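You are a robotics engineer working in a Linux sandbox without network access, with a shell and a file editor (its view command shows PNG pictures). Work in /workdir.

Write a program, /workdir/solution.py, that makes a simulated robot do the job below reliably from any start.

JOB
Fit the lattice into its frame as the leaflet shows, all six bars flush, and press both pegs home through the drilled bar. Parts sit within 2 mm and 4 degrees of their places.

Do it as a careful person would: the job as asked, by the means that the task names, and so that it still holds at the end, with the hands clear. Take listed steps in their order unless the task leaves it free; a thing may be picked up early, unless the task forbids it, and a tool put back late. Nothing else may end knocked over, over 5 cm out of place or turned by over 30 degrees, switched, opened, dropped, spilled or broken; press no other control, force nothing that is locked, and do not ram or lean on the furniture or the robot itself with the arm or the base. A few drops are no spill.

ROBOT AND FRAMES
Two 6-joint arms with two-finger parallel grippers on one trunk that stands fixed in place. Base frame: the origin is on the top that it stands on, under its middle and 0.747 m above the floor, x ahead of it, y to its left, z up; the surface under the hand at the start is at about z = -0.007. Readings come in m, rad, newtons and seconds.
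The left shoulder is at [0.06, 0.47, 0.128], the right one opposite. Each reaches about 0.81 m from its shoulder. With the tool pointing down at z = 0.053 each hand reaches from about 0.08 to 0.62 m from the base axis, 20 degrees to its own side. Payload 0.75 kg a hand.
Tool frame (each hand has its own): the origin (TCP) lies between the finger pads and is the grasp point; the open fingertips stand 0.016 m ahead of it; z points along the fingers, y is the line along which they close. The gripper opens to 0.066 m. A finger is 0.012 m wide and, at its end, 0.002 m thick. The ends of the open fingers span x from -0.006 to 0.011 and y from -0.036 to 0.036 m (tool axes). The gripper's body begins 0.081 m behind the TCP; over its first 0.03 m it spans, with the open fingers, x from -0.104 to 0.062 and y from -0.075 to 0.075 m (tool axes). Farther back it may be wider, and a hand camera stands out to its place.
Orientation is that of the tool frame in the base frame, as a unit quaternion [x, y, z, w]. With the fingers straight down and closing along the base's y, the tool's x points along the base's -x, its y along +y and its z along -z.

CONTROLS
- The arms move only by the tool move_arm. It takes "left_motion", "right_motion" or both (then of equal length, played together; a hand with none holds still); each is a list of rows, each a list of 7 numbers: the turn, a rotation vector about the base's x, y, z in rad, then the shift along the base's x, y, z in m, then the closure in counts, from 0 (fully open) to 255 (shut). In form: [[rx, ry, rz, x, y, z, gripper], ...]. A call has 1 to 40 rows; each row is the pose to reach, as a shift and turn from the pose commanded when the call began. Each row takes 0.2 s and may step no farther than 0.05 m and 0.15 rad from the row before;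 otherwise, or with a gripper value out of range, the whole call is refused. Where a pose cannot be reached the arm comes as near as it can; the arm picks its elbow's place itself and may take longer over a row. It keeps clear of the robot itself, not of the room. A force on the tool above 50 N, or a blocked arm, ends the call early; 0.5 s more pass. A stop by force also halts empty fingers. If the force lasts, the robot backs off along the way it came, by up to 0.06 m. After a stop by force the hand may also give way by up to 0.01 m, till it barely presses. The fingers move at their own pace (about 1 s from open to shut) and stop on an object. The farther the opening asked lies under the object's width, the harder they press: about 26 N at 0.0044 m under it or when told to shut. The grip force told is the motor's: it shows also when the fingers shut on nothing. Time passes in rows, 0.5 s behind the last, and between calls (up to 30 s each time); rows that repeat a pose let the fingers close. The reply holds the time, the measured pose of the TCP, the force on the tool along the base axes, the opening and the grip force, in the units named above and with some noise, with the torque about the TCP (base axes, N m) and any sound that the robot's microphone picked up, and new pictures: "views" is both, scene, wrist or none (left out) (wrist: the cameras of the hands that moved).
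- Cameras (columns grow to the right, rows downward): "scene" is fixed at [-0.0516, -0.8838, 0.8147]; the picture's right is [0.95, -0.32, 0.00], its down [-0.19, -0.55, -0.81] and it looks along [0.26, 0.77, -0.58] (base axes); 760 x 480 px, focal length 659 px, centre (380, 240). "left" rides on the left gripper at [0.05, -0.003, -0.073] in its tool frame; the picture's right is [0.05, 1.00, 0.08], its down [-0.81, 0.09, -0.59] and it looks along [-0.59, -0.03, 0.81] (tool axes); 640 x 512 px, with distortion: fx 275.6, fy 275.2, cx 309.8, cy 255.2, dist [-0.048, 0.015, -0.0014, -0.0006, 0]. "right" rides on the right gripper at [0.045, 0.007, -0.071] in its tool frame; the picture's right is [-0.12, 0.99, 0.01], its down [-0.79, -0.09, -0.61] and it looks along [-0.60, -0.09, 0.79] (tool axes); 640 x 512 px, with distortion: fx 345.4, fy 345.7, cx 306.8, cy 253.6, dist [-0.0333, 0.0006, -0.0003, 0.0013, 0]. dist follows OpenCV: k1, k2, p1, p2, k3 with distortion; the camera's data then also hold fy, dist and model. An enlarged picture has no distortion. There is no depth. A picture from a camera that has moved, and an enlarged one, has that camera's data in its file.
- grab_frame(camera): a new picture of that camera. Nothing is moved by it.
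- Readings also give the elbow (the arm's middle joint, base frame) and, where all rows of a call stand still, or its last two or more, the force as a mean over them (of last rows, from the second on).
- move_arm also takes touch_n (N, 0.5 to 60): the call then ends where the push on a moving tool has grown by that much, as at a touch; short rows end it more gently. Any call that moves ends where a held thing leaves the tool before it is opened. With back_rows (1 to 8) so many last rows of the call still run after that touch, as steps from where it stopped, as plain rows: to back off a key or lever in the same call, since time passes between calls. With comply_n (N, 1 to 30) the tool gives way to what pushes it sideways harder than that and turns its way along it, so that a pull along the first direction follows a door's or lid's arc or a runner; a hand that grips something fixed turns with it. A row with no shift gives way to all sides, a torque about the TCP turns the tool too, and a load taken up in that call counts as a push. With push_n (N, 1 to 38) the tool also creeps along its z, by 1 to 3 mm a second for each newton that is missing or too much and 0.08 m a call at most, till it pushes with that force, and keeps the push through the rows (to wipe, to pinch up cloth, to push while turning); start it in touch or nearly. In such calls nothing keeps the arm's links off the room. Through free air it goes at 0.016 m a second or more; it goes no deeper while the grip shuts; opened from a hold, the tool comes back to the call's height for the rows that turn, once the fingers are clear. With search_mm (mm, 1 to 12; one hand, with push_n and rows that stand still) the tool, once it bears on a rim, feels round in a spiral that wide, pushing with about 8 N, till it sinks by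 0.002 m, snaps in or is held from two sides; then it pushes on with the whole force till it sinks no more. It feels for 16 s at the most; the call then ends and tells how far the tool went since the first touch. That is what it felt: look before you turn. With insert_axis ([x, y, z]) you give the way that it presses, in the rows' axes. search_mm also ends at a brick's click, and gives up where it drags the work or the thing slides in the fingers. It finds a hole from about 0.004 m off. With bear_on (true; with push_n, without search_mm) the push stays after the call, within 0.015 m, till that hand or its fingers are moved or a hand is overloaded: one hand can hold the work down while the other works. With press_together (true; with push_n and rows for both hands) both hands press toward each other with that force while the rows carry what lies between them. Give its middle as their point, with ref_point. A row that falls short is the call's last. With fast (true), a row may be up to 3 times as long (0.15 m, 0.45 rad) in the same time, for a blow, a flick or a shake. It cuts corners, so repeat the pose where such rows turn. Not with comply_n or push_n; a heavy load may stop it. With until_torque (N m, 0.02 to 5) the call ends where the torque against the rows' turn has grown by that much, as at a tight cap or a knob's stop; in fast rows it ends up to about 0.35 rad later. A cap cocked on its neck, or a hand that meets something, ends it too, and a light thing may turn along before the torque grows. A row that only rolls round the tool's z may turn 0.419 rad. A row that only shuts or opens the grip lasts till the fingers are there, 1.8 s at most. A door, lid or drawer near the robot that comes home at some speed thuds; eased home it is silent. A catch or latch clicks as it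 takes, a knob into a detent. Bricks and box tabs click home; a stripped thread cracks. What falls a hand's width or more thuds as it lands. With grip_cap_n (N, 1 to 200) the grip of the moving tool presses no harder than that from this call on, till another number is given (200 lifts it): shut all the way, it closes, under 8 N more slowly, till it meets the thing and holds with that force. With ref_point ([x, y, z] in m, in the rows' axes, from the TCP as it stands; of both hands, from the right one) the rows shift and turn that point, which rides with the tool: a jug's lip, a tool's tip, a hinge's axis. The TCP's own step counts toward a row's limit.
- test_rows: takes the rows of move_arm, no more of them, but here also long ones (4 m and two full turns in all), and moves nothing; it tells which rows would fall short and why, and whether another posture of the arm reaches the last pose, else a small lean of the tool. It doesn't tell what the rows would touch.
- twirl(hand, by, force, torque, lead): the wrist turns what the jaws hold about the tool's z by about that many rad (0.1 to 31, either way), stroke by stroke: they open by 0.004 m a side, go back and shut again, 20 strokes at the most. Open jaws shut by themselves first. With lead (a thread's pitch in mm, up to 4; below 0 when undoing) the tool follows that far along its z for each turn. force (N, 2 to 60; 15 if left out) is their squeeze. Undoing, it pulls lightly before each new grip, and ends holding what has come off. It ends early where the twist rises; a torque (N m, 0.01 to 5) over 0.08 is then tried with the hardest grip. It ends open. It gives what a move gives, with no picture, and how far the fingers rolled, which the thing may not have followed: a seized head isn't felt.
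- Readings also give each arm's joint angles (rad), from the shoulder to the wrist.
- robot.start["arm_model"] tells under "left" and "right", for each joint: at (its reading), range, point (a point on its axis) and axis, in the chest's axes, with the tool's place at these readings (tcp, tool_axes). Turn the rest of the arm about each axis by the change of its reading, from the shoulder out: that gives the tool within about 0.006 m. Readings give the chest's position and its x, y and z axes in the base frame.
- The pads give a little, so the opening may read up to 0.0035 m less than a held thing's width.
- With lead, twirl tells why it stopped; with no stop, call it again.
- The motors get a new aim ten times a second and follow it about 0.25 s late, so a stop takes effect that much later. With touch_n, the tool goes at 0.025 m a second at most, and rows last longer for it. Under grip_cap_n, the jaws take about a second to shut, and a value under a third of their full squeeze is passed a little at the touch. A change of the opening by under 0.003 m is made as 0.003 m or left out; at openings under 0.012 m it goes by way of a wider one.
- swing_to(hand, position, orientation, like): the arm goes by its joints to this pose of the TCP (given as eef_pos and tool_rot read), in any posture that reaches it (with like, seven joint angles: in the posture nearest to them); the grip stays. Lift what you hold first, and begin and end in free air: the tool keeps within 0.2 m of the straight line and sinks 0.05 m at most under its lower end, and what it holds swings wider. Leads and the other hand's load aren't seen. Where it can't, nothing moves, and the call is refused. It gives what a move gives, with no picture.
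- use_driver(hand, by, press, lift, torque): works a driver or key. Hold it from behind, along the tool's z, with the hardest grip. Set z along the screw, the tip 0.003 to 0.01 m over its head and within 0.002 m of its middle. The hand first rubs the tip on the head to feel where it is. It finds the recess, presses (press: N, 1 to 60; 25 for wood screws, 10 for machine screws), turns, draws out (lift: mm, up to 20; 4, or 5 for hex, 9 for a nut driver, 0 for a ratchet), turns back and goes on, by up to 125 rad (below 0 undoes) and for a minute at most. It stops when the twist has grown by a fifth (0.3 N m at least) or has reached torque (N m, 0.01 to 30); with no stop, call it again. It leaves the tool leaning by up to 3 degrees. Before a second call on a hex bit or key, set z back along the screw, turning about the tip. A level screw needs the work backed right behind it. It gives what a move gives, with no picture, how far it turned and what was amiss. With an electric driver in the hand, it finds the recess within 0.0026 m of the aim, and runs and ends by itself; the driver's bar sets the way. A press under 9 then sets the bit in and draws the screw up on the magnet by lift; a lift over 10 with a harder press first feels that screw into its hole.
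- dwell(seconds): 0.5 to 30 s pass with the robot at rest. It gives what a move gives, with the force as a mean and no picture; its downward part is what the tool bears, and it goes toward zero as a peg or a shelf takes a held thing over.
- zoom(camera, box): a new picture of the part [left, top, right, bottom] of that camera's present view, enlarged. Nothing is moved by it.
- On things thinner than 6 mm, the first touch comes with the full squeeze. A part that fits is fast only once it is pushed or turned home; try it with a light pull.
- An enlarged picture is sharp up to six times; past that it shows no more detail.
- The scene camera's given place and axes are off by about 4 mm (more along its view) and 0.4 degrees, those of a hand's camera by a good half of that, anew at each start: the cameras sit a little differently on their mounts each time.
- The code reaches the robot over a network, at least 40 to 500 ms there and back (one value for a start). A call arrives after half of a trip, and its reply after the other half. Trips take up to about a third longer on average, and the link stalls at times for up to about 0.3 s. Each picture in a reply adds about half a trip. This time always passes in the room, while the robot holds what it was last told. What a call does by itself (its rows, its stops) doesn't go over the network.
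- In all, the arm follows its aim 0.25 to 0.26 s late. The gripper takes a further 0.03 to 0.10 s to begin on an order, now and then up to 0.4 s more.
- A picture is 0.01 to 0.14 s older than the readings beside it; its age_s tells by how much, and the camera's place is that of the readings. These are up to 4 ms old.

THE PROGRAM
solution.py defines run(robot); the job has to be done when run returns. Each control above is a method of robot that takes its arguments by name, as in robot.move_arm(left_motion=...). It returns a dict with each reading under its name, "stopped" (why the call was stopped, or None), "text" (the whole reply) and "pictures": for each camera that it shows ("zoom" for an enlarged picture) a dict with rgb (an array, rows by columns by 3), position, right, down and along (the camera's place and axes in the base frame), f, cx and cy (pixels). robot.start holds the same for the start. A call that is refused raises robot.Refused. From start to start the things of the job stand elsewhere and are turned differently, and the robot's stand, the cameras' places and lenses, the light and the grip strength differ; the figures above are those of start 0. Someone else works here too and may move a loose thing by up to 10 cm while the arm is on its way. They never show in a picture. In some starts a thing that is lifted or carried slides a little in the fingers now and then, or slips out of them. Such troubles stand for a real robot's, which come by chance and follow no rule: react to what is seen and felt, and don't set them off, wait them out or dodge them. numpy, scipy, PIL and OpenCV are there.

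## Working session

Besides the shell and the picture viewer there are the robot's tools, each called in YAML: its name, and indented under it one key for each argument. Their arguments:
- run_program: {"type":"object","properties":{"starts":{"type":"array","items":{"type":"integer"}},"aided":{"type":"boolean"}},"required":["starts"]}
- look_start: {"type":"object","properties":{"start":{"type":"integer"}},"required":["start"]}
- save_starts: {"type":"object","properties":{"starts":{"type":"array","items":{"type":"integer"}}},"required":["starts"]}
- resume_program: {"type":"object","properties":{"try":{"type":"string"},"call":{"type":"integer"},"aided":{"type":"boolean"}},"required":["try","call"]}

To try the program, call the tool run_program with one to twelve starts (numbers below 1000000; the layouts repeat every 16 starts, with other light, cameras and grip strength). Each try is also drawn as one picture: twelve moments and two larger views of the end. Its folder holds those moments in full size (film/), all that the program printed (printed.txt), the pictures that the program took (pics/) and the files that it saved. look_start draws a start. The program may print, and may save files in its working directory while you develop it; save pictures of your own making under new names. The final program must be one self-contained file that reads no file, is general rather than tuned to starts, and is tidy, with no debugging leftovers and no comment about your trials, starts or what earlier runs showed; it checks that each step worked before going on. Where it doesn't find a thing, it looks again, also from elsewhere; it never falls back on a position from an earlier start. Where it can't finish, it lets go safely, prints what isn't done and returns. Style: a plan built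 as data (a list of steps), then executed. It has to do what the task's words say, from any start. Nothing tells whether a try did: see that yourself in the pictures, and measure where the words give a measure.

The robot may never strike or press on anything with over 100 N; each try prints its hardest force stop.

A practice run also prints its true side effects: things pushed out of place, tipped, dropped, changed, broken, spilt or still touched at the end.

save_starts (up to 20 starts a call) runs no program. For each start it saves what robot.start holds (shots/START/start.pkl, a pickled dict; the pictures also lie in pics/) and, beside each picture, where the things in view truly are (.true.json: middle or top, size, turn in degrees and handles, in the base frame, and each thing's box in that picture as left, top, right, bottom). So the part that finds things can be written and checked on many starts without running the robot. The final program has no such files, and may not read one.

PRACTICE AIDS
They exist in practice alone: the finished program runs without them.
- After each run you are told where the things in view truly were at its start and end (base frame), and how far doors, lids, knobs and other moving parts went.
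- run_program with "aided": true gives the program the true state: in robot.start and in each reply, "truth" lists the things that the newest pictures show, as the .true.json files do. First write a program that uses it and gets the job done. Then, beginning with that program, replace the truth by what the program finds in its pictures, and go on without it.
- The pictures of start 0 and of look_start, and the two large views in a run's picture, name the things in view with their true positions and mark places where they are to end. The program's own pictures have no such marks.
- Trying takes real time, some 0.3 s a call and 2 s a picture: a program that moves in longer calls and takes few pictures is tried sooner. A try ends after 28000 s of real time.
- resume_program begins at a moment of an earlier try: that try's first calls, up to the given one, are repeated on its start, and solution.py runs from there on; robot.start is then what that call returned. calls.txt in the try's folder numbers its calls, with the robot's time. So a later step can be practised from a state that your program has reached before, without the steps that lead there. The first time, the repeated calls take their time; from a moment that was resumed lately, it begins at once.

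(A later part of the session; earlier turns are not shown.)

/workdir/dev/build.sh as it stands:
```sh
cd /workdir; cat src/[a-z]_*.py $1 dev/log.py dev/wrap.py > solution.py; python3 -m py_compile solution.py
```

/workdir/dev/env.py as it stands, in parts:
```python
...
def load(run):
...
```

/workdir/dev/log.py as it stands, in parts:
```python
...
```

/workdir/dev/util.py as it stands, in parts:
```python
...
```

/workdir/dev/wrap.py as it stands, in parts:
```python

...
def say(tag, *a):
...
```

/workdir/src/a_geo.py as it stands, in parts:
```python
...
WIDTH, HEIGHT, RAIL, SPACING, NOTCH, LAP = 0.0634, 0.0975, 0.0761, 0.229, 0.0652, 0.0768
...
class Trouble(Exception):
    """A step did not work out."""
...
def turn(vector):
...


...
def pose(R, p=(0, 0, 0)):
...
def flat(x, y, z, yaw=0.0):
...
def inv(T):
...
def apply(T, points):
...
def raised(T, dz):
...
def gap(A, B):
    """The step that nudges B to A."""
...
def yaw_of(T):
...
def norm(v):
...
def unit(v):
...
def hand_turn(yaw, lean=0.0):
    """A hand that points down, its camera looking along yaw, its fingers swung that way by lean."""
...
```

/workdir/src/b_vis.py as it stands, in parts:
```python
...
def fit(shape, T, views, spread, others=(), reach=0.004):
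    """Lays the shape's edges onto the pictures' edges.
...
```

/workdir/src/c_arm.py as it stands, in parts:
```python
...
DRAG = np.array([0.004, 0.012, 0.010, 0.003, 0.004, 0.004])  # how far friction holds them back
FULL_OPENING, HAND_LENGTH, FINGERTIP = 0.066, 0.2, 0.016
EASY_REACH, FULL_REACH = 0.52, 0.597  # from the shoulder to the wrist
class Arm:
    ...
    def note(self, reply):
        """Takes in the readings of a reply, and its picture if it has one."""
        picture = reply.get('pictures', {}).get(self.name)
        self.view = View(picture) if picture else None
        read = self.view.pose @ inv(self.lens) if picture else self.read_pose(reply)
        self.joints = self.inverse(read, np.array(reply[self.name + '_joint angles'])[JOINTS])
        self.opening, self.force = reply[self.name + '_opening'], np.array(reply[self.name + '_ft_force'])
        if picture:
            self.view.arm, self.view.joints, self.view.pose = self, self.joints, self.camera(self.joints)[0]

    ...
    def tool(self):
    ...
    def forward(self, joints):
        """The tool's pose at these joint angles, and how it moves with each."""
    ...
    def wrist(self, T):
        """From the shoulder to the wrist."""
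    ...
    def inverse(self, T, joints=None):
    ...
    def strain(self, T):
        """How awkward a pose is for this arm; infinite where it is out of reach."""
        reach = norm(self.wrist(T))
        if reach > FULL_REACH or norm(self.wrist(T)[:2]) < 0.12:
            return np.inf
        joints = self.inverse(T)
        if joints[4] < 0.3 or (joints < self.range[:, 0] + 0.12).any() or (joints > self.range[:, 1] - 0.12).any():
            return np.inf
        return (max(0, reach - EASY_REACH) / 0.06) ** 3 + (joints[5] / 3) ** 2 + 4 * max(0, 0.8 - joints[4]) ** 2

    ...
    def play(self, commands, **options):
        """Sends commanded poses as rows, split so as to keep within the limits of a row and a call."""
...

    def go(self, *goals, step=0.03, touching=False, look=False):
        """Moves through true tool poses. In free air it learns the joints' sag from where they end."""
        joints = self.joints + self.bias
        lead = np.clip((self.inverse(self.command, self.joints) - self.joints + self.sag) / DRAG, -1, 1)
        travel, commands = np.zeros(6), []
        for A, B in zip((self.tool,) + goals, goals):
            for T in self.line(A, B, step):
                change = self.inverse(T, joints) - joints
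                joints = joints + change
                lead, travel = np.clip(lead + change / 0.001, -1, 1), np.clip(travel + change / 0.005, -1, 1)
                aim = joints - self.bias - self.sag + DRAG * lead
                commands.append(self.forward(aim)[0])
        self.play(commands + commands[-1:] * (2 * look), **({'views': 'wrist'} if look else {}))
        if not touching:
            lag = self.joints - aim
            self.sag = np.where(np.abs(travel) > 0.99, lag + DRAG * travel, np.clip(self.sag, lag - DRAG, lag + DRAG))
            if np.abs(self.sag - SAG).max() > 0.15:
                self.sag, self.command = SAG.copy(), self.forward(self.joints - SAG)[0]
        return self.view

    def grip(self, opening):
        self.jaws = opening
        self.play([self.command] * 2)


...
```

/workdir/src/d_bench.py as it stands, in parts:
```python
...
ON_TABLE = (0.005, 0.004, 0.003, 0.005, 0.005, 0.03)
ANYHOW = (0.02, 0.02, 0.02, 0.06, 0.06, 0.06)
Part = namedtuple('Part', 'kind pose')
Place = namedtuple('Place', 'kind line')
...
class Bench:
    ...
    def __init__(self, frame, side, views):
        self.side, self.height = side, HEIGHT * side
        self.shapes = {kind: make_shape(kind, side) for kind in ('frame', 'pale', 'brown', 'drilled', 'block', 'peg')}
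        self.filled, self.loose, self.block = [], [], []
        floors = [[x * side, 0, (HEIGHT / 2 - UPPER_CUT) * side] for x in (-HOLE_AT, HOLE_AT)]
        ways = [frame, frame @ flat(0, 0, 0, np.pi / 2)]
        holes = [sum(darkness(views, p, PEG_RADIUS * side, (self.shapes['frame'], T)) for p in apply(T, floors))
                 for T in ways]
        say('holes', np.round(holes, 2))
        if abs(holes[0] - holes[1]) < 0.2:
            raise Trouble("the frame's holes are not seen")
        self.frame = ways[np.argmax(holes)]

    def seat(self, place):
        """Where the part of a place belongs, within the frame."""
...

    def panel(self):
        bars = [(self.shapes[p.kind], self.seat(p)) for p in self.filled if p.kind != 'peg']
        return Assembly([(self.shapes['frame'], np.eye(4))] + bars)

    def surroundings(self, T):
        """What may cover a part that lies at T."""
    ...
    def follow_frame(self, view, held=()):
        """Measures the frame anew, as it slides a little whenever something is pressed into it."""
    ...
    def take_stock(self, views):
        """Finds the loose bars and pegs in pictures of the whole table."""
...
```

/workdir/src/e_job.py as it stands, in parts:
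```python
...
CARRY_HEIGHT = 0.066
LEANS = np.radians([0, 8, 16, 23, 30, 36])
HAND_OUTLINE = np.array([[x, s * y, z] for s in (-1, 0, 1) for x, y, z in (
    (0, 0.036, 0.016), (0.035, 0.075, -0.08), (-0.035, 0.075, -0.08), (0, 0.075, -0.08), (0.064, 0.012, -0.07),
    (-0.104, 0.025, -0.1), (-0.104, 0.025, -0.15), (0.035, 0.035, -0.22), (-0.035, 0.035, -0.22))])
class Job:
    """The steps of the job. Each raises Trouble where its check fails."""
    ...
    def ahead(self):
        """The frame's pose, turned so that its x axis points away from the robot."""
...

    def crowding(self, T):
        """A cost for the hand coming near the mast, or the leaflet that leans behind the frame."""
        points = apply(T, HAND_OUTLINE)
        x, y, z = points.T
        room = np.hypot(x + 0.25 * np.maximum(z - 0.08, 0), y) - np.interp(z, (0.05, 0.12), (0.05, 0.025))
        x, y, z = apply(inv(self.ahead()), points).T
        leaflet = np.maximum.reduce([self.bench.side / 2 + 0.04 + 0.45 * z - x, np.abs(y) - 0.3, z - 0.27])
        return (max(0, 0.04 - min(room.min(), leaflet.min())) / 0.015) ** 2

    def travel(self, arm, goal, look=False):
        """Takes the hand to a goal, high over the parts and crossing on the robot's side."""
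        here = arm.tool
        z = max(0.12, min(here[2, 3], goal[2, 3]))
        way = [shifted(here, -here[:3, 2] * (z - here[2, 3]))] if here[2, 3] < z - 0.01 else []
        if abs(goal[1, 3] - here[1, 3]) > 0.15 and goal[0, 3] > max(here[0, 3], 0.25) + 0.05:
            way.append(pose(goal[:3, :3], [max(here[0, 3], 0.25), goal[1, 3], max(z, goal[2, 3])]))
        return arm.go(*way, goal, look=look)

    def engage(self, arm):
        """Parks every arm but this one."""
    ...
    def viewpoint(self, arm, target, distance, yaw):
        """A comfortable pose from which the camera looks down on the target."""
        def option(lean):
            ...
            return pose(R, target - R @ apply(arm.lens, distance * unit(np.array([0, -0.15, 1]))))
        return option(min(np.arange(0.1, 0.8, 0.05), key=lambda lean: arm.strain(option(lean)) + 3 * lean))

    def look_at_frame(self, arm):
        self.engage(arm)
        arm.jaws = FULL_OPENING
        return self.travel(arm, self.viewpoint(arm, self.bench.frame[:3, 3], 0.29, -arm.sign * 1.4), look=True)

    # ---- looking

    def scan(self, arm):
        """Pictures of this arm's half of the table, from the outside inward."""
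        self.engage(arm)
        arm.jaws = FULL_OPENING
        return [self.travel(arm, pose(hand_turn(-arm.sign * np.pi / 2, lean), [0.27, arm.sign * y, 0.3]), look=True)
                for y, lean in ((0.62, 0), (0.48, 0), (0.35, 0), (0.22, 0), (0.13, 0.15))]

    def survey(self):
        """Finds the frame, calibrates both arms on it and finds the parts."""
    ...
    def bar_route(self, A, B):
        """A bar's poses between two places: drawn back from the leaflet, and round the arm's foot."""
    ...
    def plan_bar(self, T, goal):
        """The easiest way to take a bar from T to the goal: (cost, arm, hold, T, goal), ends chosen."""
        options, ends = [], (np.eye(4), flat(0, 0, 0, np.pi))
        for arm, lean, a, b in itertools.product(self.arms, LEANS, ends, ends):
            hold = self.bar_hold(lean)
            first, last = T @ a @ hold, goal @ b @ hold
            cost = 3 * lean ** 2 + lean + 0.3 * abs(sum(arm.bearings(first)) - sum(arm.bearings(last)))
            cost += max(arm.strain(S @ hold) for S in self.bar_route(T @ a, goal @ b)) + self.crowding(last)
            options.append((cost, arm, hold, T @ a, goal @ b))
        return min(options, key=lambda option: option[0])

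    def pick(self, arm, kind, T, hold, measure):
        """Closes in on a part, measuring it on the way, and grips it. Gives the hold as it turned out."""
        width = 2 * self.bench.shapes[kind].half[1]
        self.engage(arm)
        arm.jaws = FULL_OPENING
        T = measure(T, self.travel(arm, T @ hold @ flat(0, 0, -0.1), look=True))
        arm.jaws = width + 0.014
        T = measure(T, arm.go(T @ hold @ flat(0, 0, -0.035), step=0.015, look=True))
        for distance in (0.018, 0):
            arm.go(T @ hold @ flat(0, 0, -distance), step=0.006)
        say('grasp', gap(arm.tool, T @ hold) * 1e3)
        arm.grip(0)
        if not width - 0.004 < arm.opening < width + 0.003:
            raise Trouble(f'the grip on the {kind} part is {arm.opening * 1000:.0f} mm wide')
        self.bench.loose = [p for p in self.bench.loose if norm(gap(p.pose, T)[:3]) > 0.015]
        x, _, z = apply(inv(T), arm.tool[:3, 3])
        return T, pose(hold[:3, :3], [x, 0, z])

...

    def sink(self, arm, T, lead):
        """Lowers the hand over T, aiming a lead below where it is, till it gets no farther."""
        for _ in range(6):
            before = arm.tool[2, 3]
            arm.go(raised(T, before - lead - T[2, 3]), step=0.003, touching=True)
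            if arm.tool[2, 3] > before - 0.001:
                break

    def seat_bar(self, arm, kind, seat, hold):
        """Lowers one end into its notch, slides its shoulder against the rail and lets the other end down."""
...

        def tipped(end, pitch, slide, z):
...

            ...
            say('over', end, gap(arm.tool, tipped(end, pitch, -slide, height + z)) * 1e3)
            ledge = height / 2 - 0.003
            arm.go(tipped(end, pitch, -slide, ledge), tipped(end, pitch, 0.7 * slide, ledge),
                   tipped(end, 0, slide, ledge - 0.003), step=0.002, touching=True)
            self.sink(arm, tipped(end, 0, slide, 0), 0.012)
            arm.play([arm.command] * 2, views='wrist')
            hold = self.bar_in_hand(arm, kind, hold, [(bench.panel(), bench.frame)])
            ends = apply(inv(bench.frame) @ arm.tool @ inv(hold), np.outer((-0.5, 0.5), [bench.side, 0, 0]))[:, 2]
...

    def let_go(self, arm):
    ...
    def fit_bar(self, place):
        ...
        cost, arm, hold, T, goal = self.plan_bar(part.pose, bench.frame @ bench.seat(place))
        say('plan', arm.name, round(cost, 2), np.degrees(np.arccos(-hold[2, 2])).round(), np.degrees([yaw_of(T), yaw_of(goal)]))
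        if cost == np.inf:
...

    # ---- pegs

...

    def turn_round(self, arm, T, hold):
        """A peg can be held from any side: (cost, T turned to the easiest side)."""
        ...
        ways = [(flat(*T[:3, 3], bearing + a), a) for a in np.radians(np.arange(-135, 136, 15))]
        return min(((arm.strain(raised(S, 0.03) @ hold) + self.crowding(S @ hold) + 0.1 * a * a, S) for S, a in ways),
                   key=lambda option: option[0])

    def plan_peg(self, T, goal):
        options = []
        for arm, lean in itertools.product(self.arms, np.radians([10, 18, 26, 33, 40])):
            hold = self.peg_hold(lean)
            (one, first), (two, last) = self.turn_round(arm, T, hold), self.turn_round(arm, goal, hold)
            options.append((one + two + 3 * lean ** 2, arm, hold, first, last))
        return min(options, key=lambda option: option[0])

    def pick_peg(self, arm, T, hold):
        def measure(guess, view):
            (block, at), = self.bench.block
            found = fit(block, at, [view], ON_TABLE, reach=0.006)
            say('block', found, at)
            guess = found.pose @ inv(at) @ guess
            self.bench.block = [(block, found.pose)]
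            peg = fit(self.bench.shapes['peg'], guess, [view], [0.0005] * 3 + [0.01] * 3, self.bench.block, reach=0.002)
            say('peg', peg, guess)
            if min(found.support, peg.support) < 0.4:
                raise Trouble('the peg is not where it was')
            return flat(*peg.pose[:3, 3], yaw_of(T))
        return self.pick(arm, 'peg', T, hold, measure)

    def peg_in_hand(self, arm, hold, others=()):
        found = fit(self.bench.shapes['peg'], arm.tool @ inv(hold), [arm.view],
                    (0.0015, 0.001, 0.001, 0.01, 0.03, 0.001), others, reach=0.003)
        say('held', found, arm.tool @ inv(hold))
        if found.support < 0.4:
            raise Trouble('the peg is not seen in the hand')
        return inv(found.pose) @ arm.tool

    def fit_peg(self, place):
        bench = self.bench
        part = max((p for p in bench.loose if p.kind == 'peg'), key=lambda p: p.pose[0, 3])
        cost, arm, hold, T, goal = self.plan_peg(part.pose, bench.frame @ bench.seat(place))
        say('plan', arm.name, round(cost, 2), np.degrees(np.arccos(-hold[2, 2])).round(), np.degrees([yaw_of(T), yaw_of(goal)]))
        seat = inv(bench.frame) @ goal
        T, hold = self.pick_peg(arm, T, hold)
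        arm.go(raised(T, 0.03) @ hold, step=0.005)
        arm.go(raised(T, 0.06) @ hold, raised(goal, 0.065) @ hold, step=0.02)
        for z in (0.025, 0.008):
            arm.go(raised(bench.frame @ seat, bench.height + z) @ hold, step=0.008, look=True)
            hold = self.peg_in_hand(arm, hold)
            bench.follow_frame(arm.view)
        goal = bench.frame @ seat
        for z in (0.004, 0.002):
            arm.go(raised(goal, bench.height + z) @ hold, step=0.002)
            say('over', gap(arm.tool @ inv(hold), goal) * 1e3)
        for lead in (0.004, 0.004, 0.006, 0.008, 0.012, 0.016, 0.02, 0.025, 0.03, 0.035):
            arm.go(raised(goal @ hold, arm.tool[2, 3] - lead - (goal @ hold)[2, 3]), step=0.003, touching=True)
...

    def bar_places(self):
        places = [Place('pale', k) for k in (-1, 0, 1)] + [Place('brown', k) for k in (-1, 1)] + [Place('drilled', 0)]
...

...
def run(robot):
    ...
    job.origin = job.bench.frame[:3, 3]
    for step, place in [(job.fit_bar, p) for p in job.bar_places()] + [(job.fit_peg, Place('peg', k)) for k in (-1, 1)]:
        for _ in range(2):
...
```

```bash
cd /workdir && python3 - <<'E'
s=open('src/c_arm.py').read()
s=s.replace("FULL_OPENING, HAND","STIFFNESS = np.array([170, 170, 160, 80, 80, 80])  # N m per rad\nFULL_OPENING, HAND")
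s=s.replace("[:2]) < 0.12:","[:2]) < 0.105:")
s=s.replace('''    def go(self, *goals, step=0.03, touching=False, look=False):
        """Moves through true tool poses. In free air it learns the joints' sag from where they end."""''','''    def go(self, *goals, step=0.03, touching=False, push=0, look=False):
        """Moves through true tool poses, then presses down with up to push newtons.

        In free air it learns the joints' sag from where they end.
        """''')
s=s.replace('''        self.play(commands + commands[-1:]''','''        give = -self.forward(joints)[1][2] / STIFFNESS
        commands += [self.forward(aim + give * force)[0] for force in np.arange(push, 0, -1.5)[::-1]]
        self.play(commands + commands[-1:]''')
s=s.replace("        if not touching:","        if not (touching or push):")
s=s.replace('''    def grip(self''','''    def steer(self, goal, point):
        """The goal, tilted about a point so that the fine wrist joints make the sideways correction."""
        error = (self.wrist(self.tool) - self.wrist(goal)) * [1, 1, 0]
        lever = self.wrist(goal) + self.shoulder - point
        tilt = np.clip(np.cross([0, 0, 1], error) / lever[2], -0.025, 0.025)
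        return pose(turn(tilt), point) @ flat(*-point) @ goal

    def grip(self''')
open('src/c_arm.py','w').write(s)
s=open('src/e_job.py').read()
s=s.replace("(0.035, 0.075, -0.08), (-0.035, 0.075, -0.08), (0, 0.075, -0.08)","(0.035, 0.082, -0.08), (-0.035, 0.082, -0.08), (0, 0.082, -0.08)")
a=s.index('    def crowding'); b=s.index('    def travel')
s=s[:a]+'''    def crowding(self, arm, T):
        """A cost for the hand coming near its arm's foot, the mast, or the leaflet that leans behind the frame."""
        points = apply(T, HAND_OUTLINE)
        x, y, z = points.T
        foot = (points - arm.shoulder) @ unit((T[:3, 3] - arm.shoulder) * [1, 1, 0]) - 0.05 + (z > 0.18)
        mast = np.hypot(x + 0.25 * np.maximum(z - 0.08, 0), y) - np.interp(z, (0.05, 0.12), (0.05, 0.025))
        x, y, z = apply(inv(self.ahead()), points).T
        leaflet = np.maximum.reduce([self.bench.side / 2 + 0.04 + 0.45 * z - x, np.abs(y) - 0.3, z - 0.27])
        return (max(0, 0.04 - np.min([foot, mast, leaflet])) / 0.015) ** 2

'''+s[b:]
s=s.replace("self.crowding(last)","self.crowding(arm, last)").replace("self.crowding(S @ hold)","self.crowding(arm, S @ hold)")
a=s.index('    def sink'); b=s.index('    def seat_bar')
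s=s[:a]+s[b:]
s=s.replace('''            ledge = height / 2 - 0.003
            arm.go(tipped(end, pitch, -slide, ledge), tipped(end, pitch, 0.7 * slide, ledge),
                   tipped(end, 0, slide, ledge - 0.003), step=0.002, touching=True)
            self.sink(arm, tipped(end, 0, slide, 0), 0.012)
            arm.play([arm.command] * 2, views='wrist')
''','''            low = height / 2 - 0.0055
            arm.go(tipped(end, pitch, -slide, low), tipped(end, pitch, 0.7 * slide, low - 0.0005),
                   tipped(end, 0, slide, low - 0.002), tipped(end, 0, slide, 0), step=0.002, push=9, look=True)
''')
s=s.replace("np.radians([10, 18, 26, 33, 40])","np.radians([2, 10, 18, 26, 33, 40])").replace("one + two + 3 * lean ** 2","one + two + 3 * (lean - 0.2) ** 2")
a=s.index("        part = max((p for p in bench.loose if p.kind == 'peg')"); b=s.index("        say('plan'",a)
s=s[:a]+'''        plans = [self.plan_peg(p.pose, bench.frame @ bench.seat(place)) for p in bench.loose if p.kind == 'peg']
        cost, arm, hold, T, goal = min(plans, key=lambda plan: plan[0])
'''+s[b:]
a=s.index("        for z in (0.004, 0.002):"); b=s.index("    def bar_places")
s=s[:a]+'''        mouth = apply(goal, [0, 0, bench.height - bench.shapes['peg'].half[2]])
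        for z in (0.0055, 0.0035, 0.0015):
            arm.go(arm.steer(raised(goal, bench.height + z) @ hold, mouth), step=0.001)
            say('over', (apply(arm.tool @ inv(hold), [0, 0, -bench.shapes['peg'].half[2]]) - mouth) * 1e3)
        arm.go(arm.steer(raised(goal, bench.height - 0.006) @ hold, mouth), step=0.001, push=3, look=True)
        say('in', (apply(arm.tool @ inv(hold), [0, 0, -bench.shapes['peg'].half[2]]) - mouth) * 1e3, arm.force)
        for push in (1, 6, 12):
            arm.go(goal @ hold, step=0.003, push=push)
            say('sunk', push, gap(arm.tool @ inv(hold), goal) * 1e3, arm.force)
        self.let_go(arm)
        arm.jaws = 0
        top = goal @ pose(hold[:3, :3], [0, 0, bench.shapes['peg'].half[2]]) @ flat(-0.002, 0, -FINGERTIP)
        arm.go(raised(top, 0.03), step=0.01, look=True)
        bench.follow_frame(arm.view)
        say('PEG', fit(bench.shapes['peg'], bench.frame @ seat, [arm.view], (0.0003, 0.0003, 0.01, 0.005, 0.005, 0.001), [(bench.panel(), bench.frame)], reach=0.008), bench.frame @ seat)
        top = bench.frame @ seat @ inv(goal) @ top
        for z in (0.022, 0.018):
            arm.go(arm.steer(raised(top, z), mouth), step=0.003)
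        for push in (1, 10, 20, 30, 38):
            arm.go(top, step=0.003, push=push, look=push in (1, 38))
            say('pressed', push, gap(arm.tool, top) * 1e3, arm.force)
        arm.go(raised(top, 0.03), step=0.01, touching=True)
        bench.filled.append(place)
        bench.follow_frame(self.look_at_frame(arm))

'''+s[b:]
s=s.replace("Place('peg', k)) for k in (-1, 1)]","p) for p in sorted([Place('peg', -1), Place('peg', 1)], key=lambda p: -norm((job.bench.frame @ job.bench.seat(p))[:3, 3] - job.arms[0].shoulder))]")
open('src/e_job.py','w').write(s)
E
sh dev/build.sh
```

```text
(no output)
```

run_program:
  starts: [7]
  aided: true

```text
start 7: the program ran to its end; ended at 551 s after 201 calls; force stops 1, the hardest at 50 N; side effects: none; picture: runs/014_start7/film.png
truly, at the start (base frame, m): lattice frame middle [0.317, 0.042, 0.007], turned -82.0 degrees; pale lattice bar middle [0.356, 0.414, 0.007], turned 22.0 degrees; pale lattice bar middle [0.301, 0.257, 0.007], turned 6.0 degrees; pale lattice bar middle [0.295, -0.219, 0.007], turned -176.0 degrees; brown lattice bar middle [0.32, -0.118, 0.007], turned 5.0 degrees; drilled lattice bar middle [0.346, -0.176, 0.007], turned -3.0 degrees; brown lattice bar middle [0.297, 0.219, 0.007], turned -177.0 degrees; dark peg middle [0.145, 0.344, 0.024], turned -48.0 degrees; dark peg middle [0.187, 0.341, 0.024], turned 171.0 degrees; guide bar middle [0.507, -0.47, 0.003], turned -86.0 degrees; brass spacer middle [0.375, -0.306, 0.006], turned -113.0 degrees; short rail blank middle [0.262, -0.575, 0.006], turned -51.0 degrees; drill jig leaflet middle [0.668, -0.511, 0.132], turned -83.0 degrees; peg block middle [0.166, 0.343, 0.006], turned -4.0 degrees;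 bush block middle [0.412, -0.768, 0.005], turned 7.0 degrees
truly, at the end (base frame, m): lattice frame middle [0.3, 0.114, 0.007], turned -83.0 degrees; pale lattice bar middle [0.293, 0.17, 0.007], turned 7.0 degrees; pale lattice bar middle [0.3, 0.114, 0.007], turned 7.0 degrees; pale lattice bar middle [0.308, 0.058, 0.007], turned -173.0 degrees; brown lattice bar middle [0.244, 0.106, 0.007], turned 97.0 degrees; drilled lattice bar middle [0.3, 0.114, 0.007], turned 97.0 degrees; brown lattice bar middle [0.357, 0.121, 0.007], turned 97.0 degrees; dark peg middle [0.331, -0.06, -0.001], turned -152.0 degrees; dark peg middle [0.315, 0.0, 0.014], turned 154.0 degrees; brass spacer middle [0.285, -0.376, 0.006], turned -67.0 degrees; short rail blank middle [0.262, -0.575, 0.006], turned -51.0 degrees; peg block middle [0.166, 0.341, 0.006], turned -5.0 degrees; brass spacer middle [0.375, -0.306, 0.006], turned -113.0 degrees; trial dowel middle [0.135, 0.656, 0.025], turned -82.0 degrees; guide bar middle [0.507, -0.47, 0.003], turned -86.0 degrees; trial dowel middle [0.13, 0.695, 0.025], turned -82.0 degrees
```

```bash
cd /workdir && grep -E ' (ends|TROUBLE) ' runs/014_start7/trace.txt;  grep -v -E ' (bar|block|peg) ' runs/014_start7/trace.txt | tail -n 44
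```

```text
32 ends [-0.09,-0.1]
46 ends [0.45,0.41]
61 ends [0.81,0.75]
77 ends [-0.47,-0.57]
93 ends [12.2,11.1]
99 ends [-0.48,1.37]
114 ends [12.2,11.5]
120 ends [-0.82,-1.43]
151 TROUBLE the left arm stopped: stopped in row 17 (left hand): the force on the tool passed its limit at 50 N (the readings are from after the stop); the commanded pose is now the measured one
186 TROUBLE the frame is not where it was
120 held 0.91/99 [0.9,0.,-0.8,0.,0.6,-0.4]
120 ends [-0.82,-1.43]
124 frame 0.87/1194 [-0.1,1.1,0.4,0.8,2.9,-0.1]
124 CHECK 1.00/79 [-0.2,-0.,-0.4,-0.,-1.5,-0.1]
124 plan left 0.21 18.0 [-45.,-62.3]
129 grasp [0.53,-0.43,0.55,-0.22,1.37,0.2]
133 held 0.97/28 [0.5,-0.4,0.3,0.2,-3.7,0.]
133 frame 0.98/123 [1.9,-0.5,-0.4,-1.6,-0.,0.6]
134 held 0.96/26 [-0.1,-0.,0.2,0.5,-0.9,-0.]
134 frame 0.98/163 [-0.1,-0.2,0.1,-0.9,-0.3,0.8]
135 over [-0.2,0.8,3.8]
136 over [-0.1,-0.1,2.6]
137 over [0.04,-0.27,1.54]
138 in [0.1,1.4,-13.7] [-1.2,0.4,3.5]
139 sunk 1 [2.7,-3.5,7.9,-16.6,-8.2,-0.4] [-0.3,-1.,11.4]
140 sunk 6 [2.7,-3.3,6.1,-16.2,-11.2,-1.2] [0.3,1.2,15.8]
141 sunk 12 [2.5,-2.8,5.4,-15.9,-6.3,1.] [2.2,-3.,22.5]
145 frame 0.95/179 [-2.6,-0.2,-0.3,-1.3,1.6,6.9]
145 PEG 0.84/16 [-0.,0.1,5.3,-0.2,-0.,0.]
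148 pressed 1 [0.9,-0.8,6.6,-13.6,-6.5,2.6] [-5.1,9.2,7.]
149 pressed 10 [1.7,-3.,6.6,-7.3,-4.1,-0.7] [-4.8,10.7,17.8]
150 pressed 20 [-0.3,-0.7,5.2,-6.2,-2.7,-3.9] [2.1,-3.,29.]
151 TROUBLE the left arm stopped: stopped in row 17 (left hand): the force on the tool passed its limit at 50 N (the readings are from after the stop); the commanded pose is now the measured one
165 pale []
165 brown [0.9,0.84,0.75,0.75,0.72]
165 pegs [0.81,0.3]
165 plan left 1.58 26.0 [79.2,-62.2]
170 grasp [0.2,-0.1,1.1,-7.6,-0.6,-8.2]
174 held 0.94/30 [1.,-0.4,0.6,-0.4,-7.,-0.]
174 frame 0.97/130 [-0.3,-0.,-0.2,-0.3,0.3,1.2]
175 held 0.79/26 [-0.4,0.,0.2,-0.5,4.4,0.]
175 frame 0.98/104 [0.1,-0.3,-0.4,0.6,-0.3,-0.6]
176 over [2.,-5.2,14.]
177 over [1.3,-3.9,13.4]
178 over [1.8,-5.,13.]
179 in [3.2,-6.9,12.] [0.7,-3.3,30.3]
180 sunk 1 [5.3,-9.9,34.,-64.2,-31.2,4.1] [-3.,6.3,34.2]
181 sunk 6 [5.3,-9.1,29.6,-55.7,-30.,0.2] [-0.9,1.2,37.]
182 sunk 12 [-7.,10.2,-22.9,51.3,28.3,-2.3] [1.6,-3.3,29.4]
186 frame 0.17/56 [0.6,-0.6,1.4,-0.3,-1.1,-40.9]
186 TROUBLE the frame is not where it was
200 pale [0.95]
200 brown [0.9,0.83,0.76,0.76,0.69]
200 pegs [0.19,0.3]
```

```bash
cd /workdir && cat > dev/calls.py <<'E'
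from util import *; import sys
Lg=[x for x in pickle.load(open(sys.argv[1]+'/log.pkl','rb')) if x[0]!='note']
for k in range(int(sys.argv[2]),min(len(Lg),int(sys.argv[3])+1)):
    n,kw,o=Lg[k]; a='left' if 'left_motion' in kw else 'right'; r=kw.get(a+'_motion',[[0]*7])
    print(k,a[0],len(r),(np.array(r[-1][3:6])*1e3).round(1),round(r[-1][6]),'->',(np.array(o.get(a+'_eef_pos',[0]))*1e3).round(1),o.get(a+'_ft_force'),o.get(a+'_opening'),[os.path.basename(p.get('file') or '') for p in o.get('pictures',{}).values()],{x:str(y)[:200] for x,y in o.items() if y and not x.startswith(('left_','right_','chest','clock','text','pictures','truth'))} or '')
E
python3 dev/calls.py runs/014_start7 147 158; python3 dev/calls.py runs/011_start7 97 101; python3 dev/calls.py runs/014_start7 175 179; grep -l "stopped" runs/*/printed.txt
```

```text
147 l 2 [ 0.6  1.5 -4.2] 255 -> [335.6 -62.1  63.7] [2.8, -1.3, 2.9] 0.0 [] {"left joints allow a turn about the tool's z of": '[2.967, -2.967]'}
148 l 9 [ -0.   -1.4 -18.8] 255 -> [336.1 -63.8  53.6] [-5.1, 9.2, 7.0] 0.0 [''] {"left joints allow a turn about the tool's z of": '[2.967, -2.967]'}
149 l 10 [ -2.6   4.8 -20. ] 255 -> [336.8 -65.6  53.8] [-4.8, 10.7, 17.8] 0.0 [] {"left joints allow a turn about the tool's z of": '[2.967, -2.967]'}
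150 l 17 [ -6.   11.6 -22.8] 255 -> [334.8 -63.3  52.4] [2.1, -3.0, 29.0] 0.0 [] {"left joints allow a turn about the tool's z of": '[2.967, -2.967]'}
151 l 23 [ -6.1  14.4 -39.5] 255 -> [335.4 -62.6  48.5] [-3.0, 5.1, -1.2] 0.0 [] {'stopped': 'stopped in row 17 (left hand): the force on the tool passed its limit at 50 N (the readings are from after the stop); the commanded pose is now the measured one', "left joints allow a turn about the tool's z of": '[2.967, -2.967]', 'heard': 'snap', 'stops so far': '1, the hardest at 50 N', 'stopped in row 17 (left hand)': 'the force on the tool passed its limit at 50 N (the readings are from after the stop); the commanded pose is now the measured one'}
152 l 1 [ 0.7 -1.4  6.7] 255 -> [335.4 -62.8  48.6] [-1.4, 2.6, -2.6] 0.0 [] {"left joints allow a turn about the tool's z of": '[2.967, -2.967]', 'stops so far': '1, the hardest at 50 N'}
153 l 2 [0. 0. 0.] 212 -> [335.5 -63.1  48.7] [0.2, 0.4, -1.6] 0.0109 [] {"left joints allow a turn about the tool's z of": '[2.967, -2.967]', 'stops so far': '1, the hardest at 50 N'}
154 l 5 [-8.9 14.7 34.6] 212 -> [328.9 -51.8  81.7] [7.0, -13.8, -1.5] 0.0109 [] {"left joints allow a turn about the tool's z of": '[2.967, -2.967]', 'stops so far': '1, the hardest at 50 N'}
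155 l 27 [-57.5 671.  208.9] 0 -> [272.  616.4 307. ] [-3.6, -4.3, -5.5] 0.0656 [''] {"left joints allow a turn about the tool's z of": '[0.873, -5.236]', 'stops so far': '1, the hardest at 50 N'}
156 l 7 [  -7.5 -143.3   -8.2] 0 -> [266.1 475.8 302.4] [4.9, 2.0, 6.0] 0.0656 [''] {"left joints allow a turn about the tool's z of": '[1.396, -4.538]', 'stops so far': '1, the hardest at 50 N'}
157 l 7 [   6.2 -134.9   -1.5] 0 -> [268.8 341.3 300.2] [-2.9, 3.1, -4.4] 0.0656 [''] {"left joints allow a turn about the tool's z of": '[1.92, -4.014]', 'stops so far': '1, the hardest at 50 N'}
158 l 7 [  -5.8 -124.4   -0.3] 0 -> [264.9 216.  297.8] [-4.1, 6.1, -5.9] 0.0656 [''] {"left joints allow a turn about the tool's z of": '[2.269, -3.665]', 'stops so far': '1, the hardest at 50 N'}
97 r 3 [ -1.4   0.4 -17.9] 140 -> [ 306.8 -118.    18.9] [0.3, 1.3, 3.1] 0.0299 [] {"right joints allow a turn about the tool's z of": '[2.094, -3.84]'}
98 r 2 [0. 0. 0.] 255 -> [ 306.5 -118.5   18.3] [0.6, 0.7, 3.8] 0.015 [] {"right joints allow a turn about the tool's z of": '[2.094, -3.84]'}
99 r 4 [ 3.9  3.9 45.4] 255 -> [ 306.6 -118.7   50.7] [0.0, 0.8, -5.6] 0.016 [] {"right joints allow a turn about the tool's z of": '[2.094, -3.84]'}
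100 r 29 [-41.5 130.7  28.4] 255 -> [ 307.8 -117.8   55.3] [1.8, 3.3, 1.4] 0.0 [''] {'stopped': 'stopped in row 1 (right hand): the held thing left the tool; the commanded pose is now the measured one', "right joints allow a turn about the tool's z of": '[2.094, -3.84]', 'stopped in row 1 (right hand)': 'the held thing left the tool; the commanded pose is now the measured one'}
175 l 5 [ -2.1  -0.4 -31.3] 255 -> [337.5 -65.6  73.3] [1.3, -0.4, 6.0] 0.0068 [''] {"left joints allow a turn about the tool's z of": '[2.967, -2.967]', 'stops so far': '1, the hardest at 50 N'}
176 l 10 [-0.4  2.4 -8.7] 255 -> [338.3 -67.3  73.1] [1.8, -2.5, 10.3] 0.0068 [] {"left joints allow a turn about the tool's z of": '[2.967, -2.967]', 'stops so far': '1, the hardest at 50 N'}
177 l 12 [ -2.    5.9 -11. ] 255 -> [337.5 -66.2  72.5] [3.0, -5.3, 15.7] 0.0068 [] {"left joints allow a turn about the tool's z of": '[2.967, -2.967]', 'stops so far': '1, the hardest at 50 N'}
178 l 13 [ -0.4   2.3 -11. ] 255 -> [337.8 -67.   72.1] [4.8, -6.1, 22.3] 0.0068 [] {"left joints allow a turn about the tool's z of": '[2.967, -2.967]', 'stops so far': '1, the hardest at 50 N'}
179 l 24 [ -3.5   8.4 -27.4] 255 -> [338.8 -68.6  70.6] [0.7, -3.3, 30.3] 0.0068 [''] {"left joints allow a turn about the tool's z of": '[2.967, -2.967]', 'stops so far': '1, the hardest at 50 N'}
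runs/002_start7/printed.txt
runs/004_start7/printed.txt
runs/011_start7/printed.txt
```

```bash
cd /workdir && python3 - <<'E'
import pickle,glob
for r in ('010','011','014'):
    Lg=[x for x in pickle.load(open(f'runs/{r}_start7/log.pkl','rb')) if x[0]!='note']
    print(r,[(k,o['heard']) for k,(n,kw,o) in enumerate(Lg) if o.get('heard')], set(x[:60] for n,kw,o in Lg[1:] for x in o if not x.startswith(('left_','right_','chest','clock','text','pictures','truth'))))
s=open('src/e_job.py').read()
a=s.index('    def pick(self')
s=s[:a]+'''    def grasp(self, arm, kind, T, hold):
        """Goes down on a part from close above and grips it. Gives the hold as it turned out."""
        for distance in (0.018, 0):
            arm.go(T @ hold @ flat(0, 0, -distance), step=0.006)
        say('grasp', gap(arm.tool, T @ hold) * 1e3)
        if norm(gap(arm.tool, T @ hold)[:3]) > 0.005:
            raise Trouble(f'the hand does not get to the {NAMES[kind]}')
        arm.grip(0)
        if abs(arm.opening + 0.001 - 2 * self.bench.shapes[kind].half[1]) > 0.0035:
            raise Trouble(f'the hand has no proper grip on the {NAMES[kind]}')
        x, _, z = apply(inv(T), arm.tool[:3, 3])
        return pose(hold[:3, :3], [x, 0, z])

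    def let_go(self, arm):
        arm.go(raised(arm.tool, 0.0005), touching=True)
        arm.grip(arm.opening + 0.011)
        arm.go(raised(arm.tool, 0.04), step=0.01)

    def pick_bar(self, arm, kind, T, hold):
        def measure(view, spread):
            found = fit(bench.shapes[kind], T, [view], spread, bench.surroundings(T), reach=0.006)
            say('bar', found, T)
            if found.support < 0.6 or found.count < 20:
                raise Trouble(f'the {NAMES[kind]} is not where it was')
            return flat(*found.pose[:3, 3], yaw_of(found.pose))

        bench = self.bench
        T = measure(self.look_at(arm, T, yaw_of(T)), ON_TABLE)
        arm.jaws = WIDTH * bench.side + 0.014
        close = arm.go(T @ hold @ flat(0, 0, -0.038), step=0.02, look=True)
        T = measure(close, ON_TABLE if kind == 'pale' else (0.0001, *ON_TABLE[1:]))
        return T, self.grasp(arm, kind, T, hold)

    def bar_in_hand(self, arm, kind, hold, along, others=()):
        """The tool's pose on the held bar, from the arm's latest picture."""
        found = fit(self.bench.shapes[kind], arm.tool @ inv(hold), [arm.view],
                    (along, 0.002, 0.002, 0.002, 0.06, 0.01), others, reach=0.006)
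        say('held', found, arm.tool @ inv(hold))
        if found.support < 0.4:
            raise Trouble(f'the {NAMES[kind]} is not seen in the hand')
        return inv(found.pose) @ arm.tool

    def seat_bar(self, arm, kind, seat, hold):
        """Lowers one end into its notch, slides its shoulder against the rail and lets the other end down."""
        def tipped(end, pitch, slide, z):
            corner = np.array([end * (0.5 - LAP) * bench.side, 0, -height / 2])
            about = pose(turn([0, end * pitch, 0]), corner + [end * slide, 0, z]) @ flat(*-corner)
            return bench.frame @ seat @ about @ hold

        def cost(end):
            drift = end * (bench.frame[:3, 3] - bench.origin) @ (bench.frame @ seat)[:3, 0]
            return min(arm.strain(tipped(end, pitch, 0, height)), 9) + 60 * drift + 2 * tried.count(end)

        bench, height, tried = self.bench, self.bench.height, []
        pitch, slide, along = (0.06, 0.003, 0.004) if kind == 'pale' else (0.14, 0.0045, 0.0001)
        for _ in range(5):
            hold = self.bar_in_hand(arm, kind, hold, along)
            bench.follow_frame(arm.view, [(bench.shapes[kind], arm.tool @ inv(hold))])
            end, low = min((-1, 1), key=cost), height / 2 - 0.0055
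            for z in (0.012, 0.002):
                arm.go(tipped(end, pitch, -slide, height + z), step=0.008)
            say('over', end, gap(arm.tool, tipped(end, pitch, -slide, height + z)) * 1e3)
            arm.go(tipped(end, pitch, -slide, low), tipped(end, pitch, 0.7 * slide, low - 0.0005),
                   tipped(end, 0, slide, low - 0.002), tipped(end, 0, slide, 0), step=0.002, push=9, look=True)
            hold = self.bar_in_hand(arm, kind, hold, 0.004, [(bench.panel(), bench.frame)])
            say('ends', bench.proud(arm.tool @ inv(hold)) * 1e3)
            if bench.proud(arm.tool @ inv(hold)).max() < 0.004:
                return
            tried.append(end)
            slide += 0.001
            arm.go(raised(arm.tool, height), step=0.006, touching=True)
            arm.go(tipped(end, 0, 0, CARRY_HEIGHT), step=0.012, look=True)
        raise Trouble(f'the {NAMES[kind]} does not go in')

    def fit_bar(self, kind):
        bench = self.bench
        place = max(bench.open_places(kind), key=lambda p: bench.goal(p)[1, 3])
        part = max(bench.stock(kind), key=lambda p: p.pose[1, 3])
        cost, arm, hold, T, goal = self.plan_bar(part.pose, bench.goal(place))
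        say('plan', kind, arm.name, round(cost, 2), np.degrees(np.arccos(-hold[2, 2])).round(), np.degrees([yaw_of(T), yaw_of(goal)]))
        if cost == np.inf:
            raise Trouble('out of reach')
        T, hold = self.pick_bar(arm, kind, T, hold)
        bench.take(part)
        arm.go(raised(T, 0.03) @ hold, step=0.01)
        arm.go(*[S @ hold for S in self.bar_route(T, goal)], step=0.02, look=True)
        self.seat_bar(arm, kind, inv(bench.frame) @ goal, hold)
        self.let_go(arm)
        bench.filled.append(place)
        bench.follow_frame(self.look_at(arm, bench.frame, -arm.sign * 1.4))
        if not bench.is_flush(place, arm.view):
            bench.filled.remove(place)
            raise Trouble(f'the {NAMES[kind]} is not flush')

'''+s[s.index('    # ---- pegs'):s.index('    def pick_peg')]+'''    def pick_peg(self, arm, T, hold):
        bench = self.bench
        self.engage(arm)
        for distance, opening in ((0.09, FULL_OPENING), (0.035, 0.022)):
            arm.jaws = opening
            view = self.travel(arm, T @ hold @ flat(0, 0, -distance), look=True)
            (shape, before), = bench.block
            block = fit(shape, before, [view], ON_TABLE, reach=0.006)
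            bench.block = [(shape, block.pose)]
            peg = fit(bench.shapes['peg'], block.pose @ inv(before) @ T, [view], [0.0005] * 3 + [0.01] * 3,
                      bench.block, reach=0.002)
            say('block', block, before)
            say('peg', peg, block.pose @ inv(before) @ T)
            if min(block.support, peg.support) < 0.5:
                raise Trouble('the peg is not where it was')
            T = flat(*peg.pose[:3, 3], yaw_of(T))
        return T, self.grasp(arm, 'peg', T, hold)

    def peg_in_hand(self, arm, hold):
        found = fit(self.bench.shapes['peg'], arm.tool @ inv(hold), [arm.view],
                    (0.001, 0.001, 0.001, 0.01, 0.03, 0.001), reach=0.003)
        say('held', found, arm.tool @ inv(hold))
        if found.support < 0.4:
            raise Trouble('the peg is not seen in the hand')
        return inv(found.pose) @ arm.tool

    def enter_hole(self, arm, seat, hold):
        """Brings the held peg's foot over its hole and lets it sink in."""
        bench = self.bench
        for miss in 0.0015 * np.array([(0, 0), (0, 0), (1, 0), (-1, 0), (0, 1), (0, -1), (2, 0), (-2, 0)]):
            arm.go(raised(bench.frame @ seat, bench.height + 0.009) @ hold, step=0.005, look=True)
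            hold = self.peg_in_hand(arm, hold)
            bench.follow_frame(arm.view)
            over = bench.frame @ seat @ flat(*miss, bench.height)
            mouth = apply(over, [0, 0, -bench.shapes['peg'].half[2]])
            for z in (0.006, 0.004, 0.002):
                arm.go(arm.steer(raised(over, z) @ hold, mouth), step=0.001)
            say('over', (apply(arm.tool @ inv(hold), [0, 0, -bench.shapes['peg'].half[2]]) - mouth) * 1e3)
            arm.go(arm.steer(raised(over, -0.009) @ hold, mouth), step=0.001, touching=True)
            say('in', (apply(arm.tool @ inv(hold), [0, 0, -bench.shapes['peg'].half[2]]) - mouth) * 1e3, arm.force)
            if gap(arm.tool, over @ hold)[2] < -0.0045:
                arm.go(arm.steer(raised(over, 0.006 - bench.height) @ hold, mouth), step=0.002, push=4)
                say('sunk', gap(arm.tool, over @ hold) * 1e3, arm.force)
                if gap(arm.tool, over @ hold)[2] < -0.01:
                    return
            arm.go(raised(arm.tool, 0.015), step=0.003, touching=True)
        raise Trouble('the peg does not go in')

    def set_peg(self):
        bench = self.bench
        place = max(bench.open_places('peg'), key=lambda p: norm(bench.goal(p)[:3, 3] - self.arms[0].shoulder))
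        plans = [(*self.plan_peg(part.pose, bench.goal(place)), part) for part in bench.stock('peg')]
        cost, arm, hold, T, goal, part = min(plans, key=lambda plan: plan[0])
        say('plan', 'peg', arm.name, round(cost, 2), np.degrees(np.arccos(-hold[2, 2])).round(), np.degrees([yaw_of(T), yaw_of(goal)]))
        if cost == np.inf:
            raise Trouble('out of reach')
        T, hold = self.pick_peg(arm, T, hold)
        bench.take(part)
        arm.go(raised(T, 0.03) @ hold, step=0.005, touching=True)
        arm.go(raised(T, 0.05) @ hold, raised(goal, 0.06) @ hold, step=0.02, look=True)
        seat, hold = inv(bench.frame) @ goal, self.peg_in_hand(arm, hold)
        bench.follow_frame(arm.view)
        self.enter_hole(arm, seat, hold)
        self.let_go(arm)
        bench.filled.append(place)

    def press_peg(self):
        """Presses the latest peg with the shut fingertips, harder and harder, till it snaps home."""
        bench, place, options = self.bench, self.bench.filled[-1], []
        for arm, lean in itertools.product(self.arms, LEANS):
            hold = pose(hand_turn(0, lean), [0, 0, bench.shapes['peg'].half[2]]) @ flat(-0.002, 0, -FINGERTIP)
            cost, T = self.turn_round(arm, bench.goal(place), hold)
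            options.append((cost + 3 * lean + 0.4 * (arm not in self.out), arm, inv(bench.frame) @ T @ hold))
        cost, arm, home = min(options, key=lambda option: option[0])
        say('plan', 'press', arm.name, round(cost, 2), np.degrees(np.arccos(-home[2, 2])).round())
        self.engage(arm)
        arm.jaws = 0.03
        bench.follow_frame(self.travel(arm, bench.frame @ home @ flat(0, 0, -0.06), look=True))
        bench.follow_frame(arm.go(raised(bench.frame @ home, 0.03), step=0.01, look=True))
        rise = bench.peg_rise(place, arm.view)
        arm.grip(0)
        T = bench.frame @ home
        for z in (0.01, 0.006, 0.003):
            arm.go(arm.steer(raised(T, rise + z), T[:3, 3]), step=0.002)
        arm.go(arm.steer(raised(T, 0.002), T[:3, 3]), step=0.002, push=3)
        while arm.force[2] < 44 and 'snap' not in arm.heard:
            say('pressed', gap(arm.tool, T) * 1e3, arm.force)
            try:
                arm.bear_down(3)
            except Trouble as t:
                say('stop', t)
                break
        say('pressed', gap(arm.tool, T) * 1e3, arm.force, arm.heard)
        arm.go(raised(arm.tool, 0.03), step=0.006, touching=True)
        arm.jaws = 0.03
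        bench.follow_frame(arm.go(raised(T, 0.04), step=0.006, look=True))
        if bench.peg_rise(place, arm.view) > 0.003:
            raise Trouble('the peg is not home')

    def recover(self):
        for arm in self.out:
            if arm.jaws == 0:
                self.let_go(arm)
        self.bench.take_stock([view for arm in self.arms for view in self.scan(arm)])


def run(robot):
    job = Job(robot)
    job.engage(None)
    job.survey()
    for step, args in [(job.fit_bar, [k]) for k in ['pale'] * 3 + ['brown'] * 2 + ['drilled']] + [(job.set_peg, []), (job.press_peg, [])] * 2:
        for _ in range(3):
            try:
                step(*args)
                break
            except Trouble as trouble:
                say('TROUBLE', trouble)
                if 'is seen' in str(trouble) or 'reach' in str(trouble): return job.engage(None)
                job.recover()
        else:
            break
    else:
        say('DONE')
    job.engage(None)
'''
a=s.index('    def look_at_frame'); b=s.index('    # ---- looking')
s=s[:a]+'''    def look_at(self, arm, T, yaw):
        self.engage(arm)
        arm.jaws = FULL_OPENING
        return self.travel(arm, self.viewpoint(arm, T[:3, 3], 0.29, yaw), look=True)

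'''+s[b:]
s=s.replace("if here[2, 3] < z - 0.01 else []","if here[2, 3] < z - 0.01 and norm(gap(goal, here)[:2]) > 0.05 else []")
open('src/e_job.py','w').write(s)

s=open('src/d_bench.py').read()
s=s.replace("Part = named","NAMES = {'pale': 'pale bar', 'brown': 'brown bar', 'drilled': 'drilled bar', 'peg': 'peg'}\nLINES = {'pale': (-1, 0, 1), 'brown': (-1, 1), 'drilled': (0,), 'peg': (-1, 1)}\nPart = named")
s=s.replace("        self.frame = ways[np.argmax(holes)]\n","        self.frame, self.origin = ways[np.argmax(holes)], frame[:3, 3]\n")
s=s.replace('''    def panel(self):''','''    def goal(self, place):
        return self.frame @ self.seat(place)

    def open_places(self, kind):
        return [Place(kind, line) for line in LINES[kind] if (kind, line) not in self.filled]

    def stock(self, kind):
        parts = [part for part in self.loose if part.kind == kind]
        if not parts:
            raise Trouble(f'no loose {NAMES[kind]} is seen')
        return parts

    def take(self, part):
        self.loose = [other for other in self.loose if other is not part]

    def proud(self, T):
        """How far the two ends of a bar at T stand above the frame."""
        return apply(inv(self.frame) @ T, np.outer((-0.5, 0.5), [self.side, 0, 0]))[:, 2]

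    def is_flush(self, place, view):
        found = fit(self.shapes[place.kind], self.goal(place), [view], (0.002, 0.0003, 0.005, 0.002, 0.05, 0.002),
                    [(self.panel(), self.frame)])
        say('CHECK', found, self.goal(place))
        return found.support > 0.55 and self.proud(found.pose).max() < 0.002

    def peg_rise(self, place, view):
        """How far the peg of a place still has to go."""
        found = max((fit(self.shapes['peg'], raised(self.goal(place), z), [view], (0.0002, 0.0002, 0.005, 0.005, 0.005, 0.001),
                         [(self.panel(), self.frame)], reach=0.002) for z in (0.001, 0.006, 0.011)), key=lambda f: f.support)
        say('PEG', found, self.goal(place))
        if found.support < 0.4:
            raise Trouble('the peg is not seen in its hole')
        return gap(found.pose, self.goal(place))[2]

    def panel(self):''')
open('src/d_bench.py','w').write(s)
s=open('src/c_arm.py').read()
s=s.replace("        if picture:\n            self.view.arm","        self.heard = str(reply.get('heard'))\n        if picture:\n            self.view.arm")
s=s.replace('''    def steer(''','''    def bear_down(self, force):
        """Presses down by this many newtons more."""
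        aim, give = self.inverse(self.command, self.joints), -self.forward(self.joints)[1][2] / STIFFNESS
        self.play([self.forward(aim + give * force * share)[0] for share in (0.25, 0.5, 0.75, 1)])

    def steer(''')
open('src/c_arm.py','w').write(s)
E
cat > dev/sum.py <<'E'
import sys,glob,re
for d in sorted(glob.glob(f'/workdir/runs/{sys.argv[1]}_start*'),key=lambda d:int(d.split('start')[1])):
    o=[]
    for l in open(d+'/trace.txt'):
        w=l.split()
        if w[1]=='plan': o.append(' '+w[2][:2]+w[3][0].upper()+str(int(float(w[5]))))
        if w[1]=='ends': o.append('+' if max(eval(w[2]))<4 else '-')
        if w[1]=='in': o.append('+' if eval(w[2])[2]<-4.5 else '-')
        if w[1]=='pressed':
            if len(w)>4: o.append('(%s@%d)'%(w[4],F))
            F=eval(w[3])[2]
        if w[1]=='stop': o.append('!')
        if w[1]=='TROUBLE': o.append(' [%s %s]'%(w[0],'SLIP row '+w[9] if 'left the tool' in l else ' '.join(w[2:])[:70]))
        if w[1]=='DONE': o.append(' DONE')
    print(d.split('start')[1]+':'+''.join(o))
E
sh dev/build.sh
```

```text
010 [] {"left joints allow a turn about the tool's z of", "right joints allow a turn about the tool's z of", 'stopped'}
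011 [] {"left joints allow a turn about the tool's z of", 'stopped in row 1 (right hand)', "right joints allow a turn about the tool's z of", 'stopped'}
014 [(151, 'snap')] {'stopped in row 17 (left hand)', 'stops so far', "right joints allow a turn about the tool's z of", 'stopped', "left joints allow a turn about the tool's z of", 'heard'}
```

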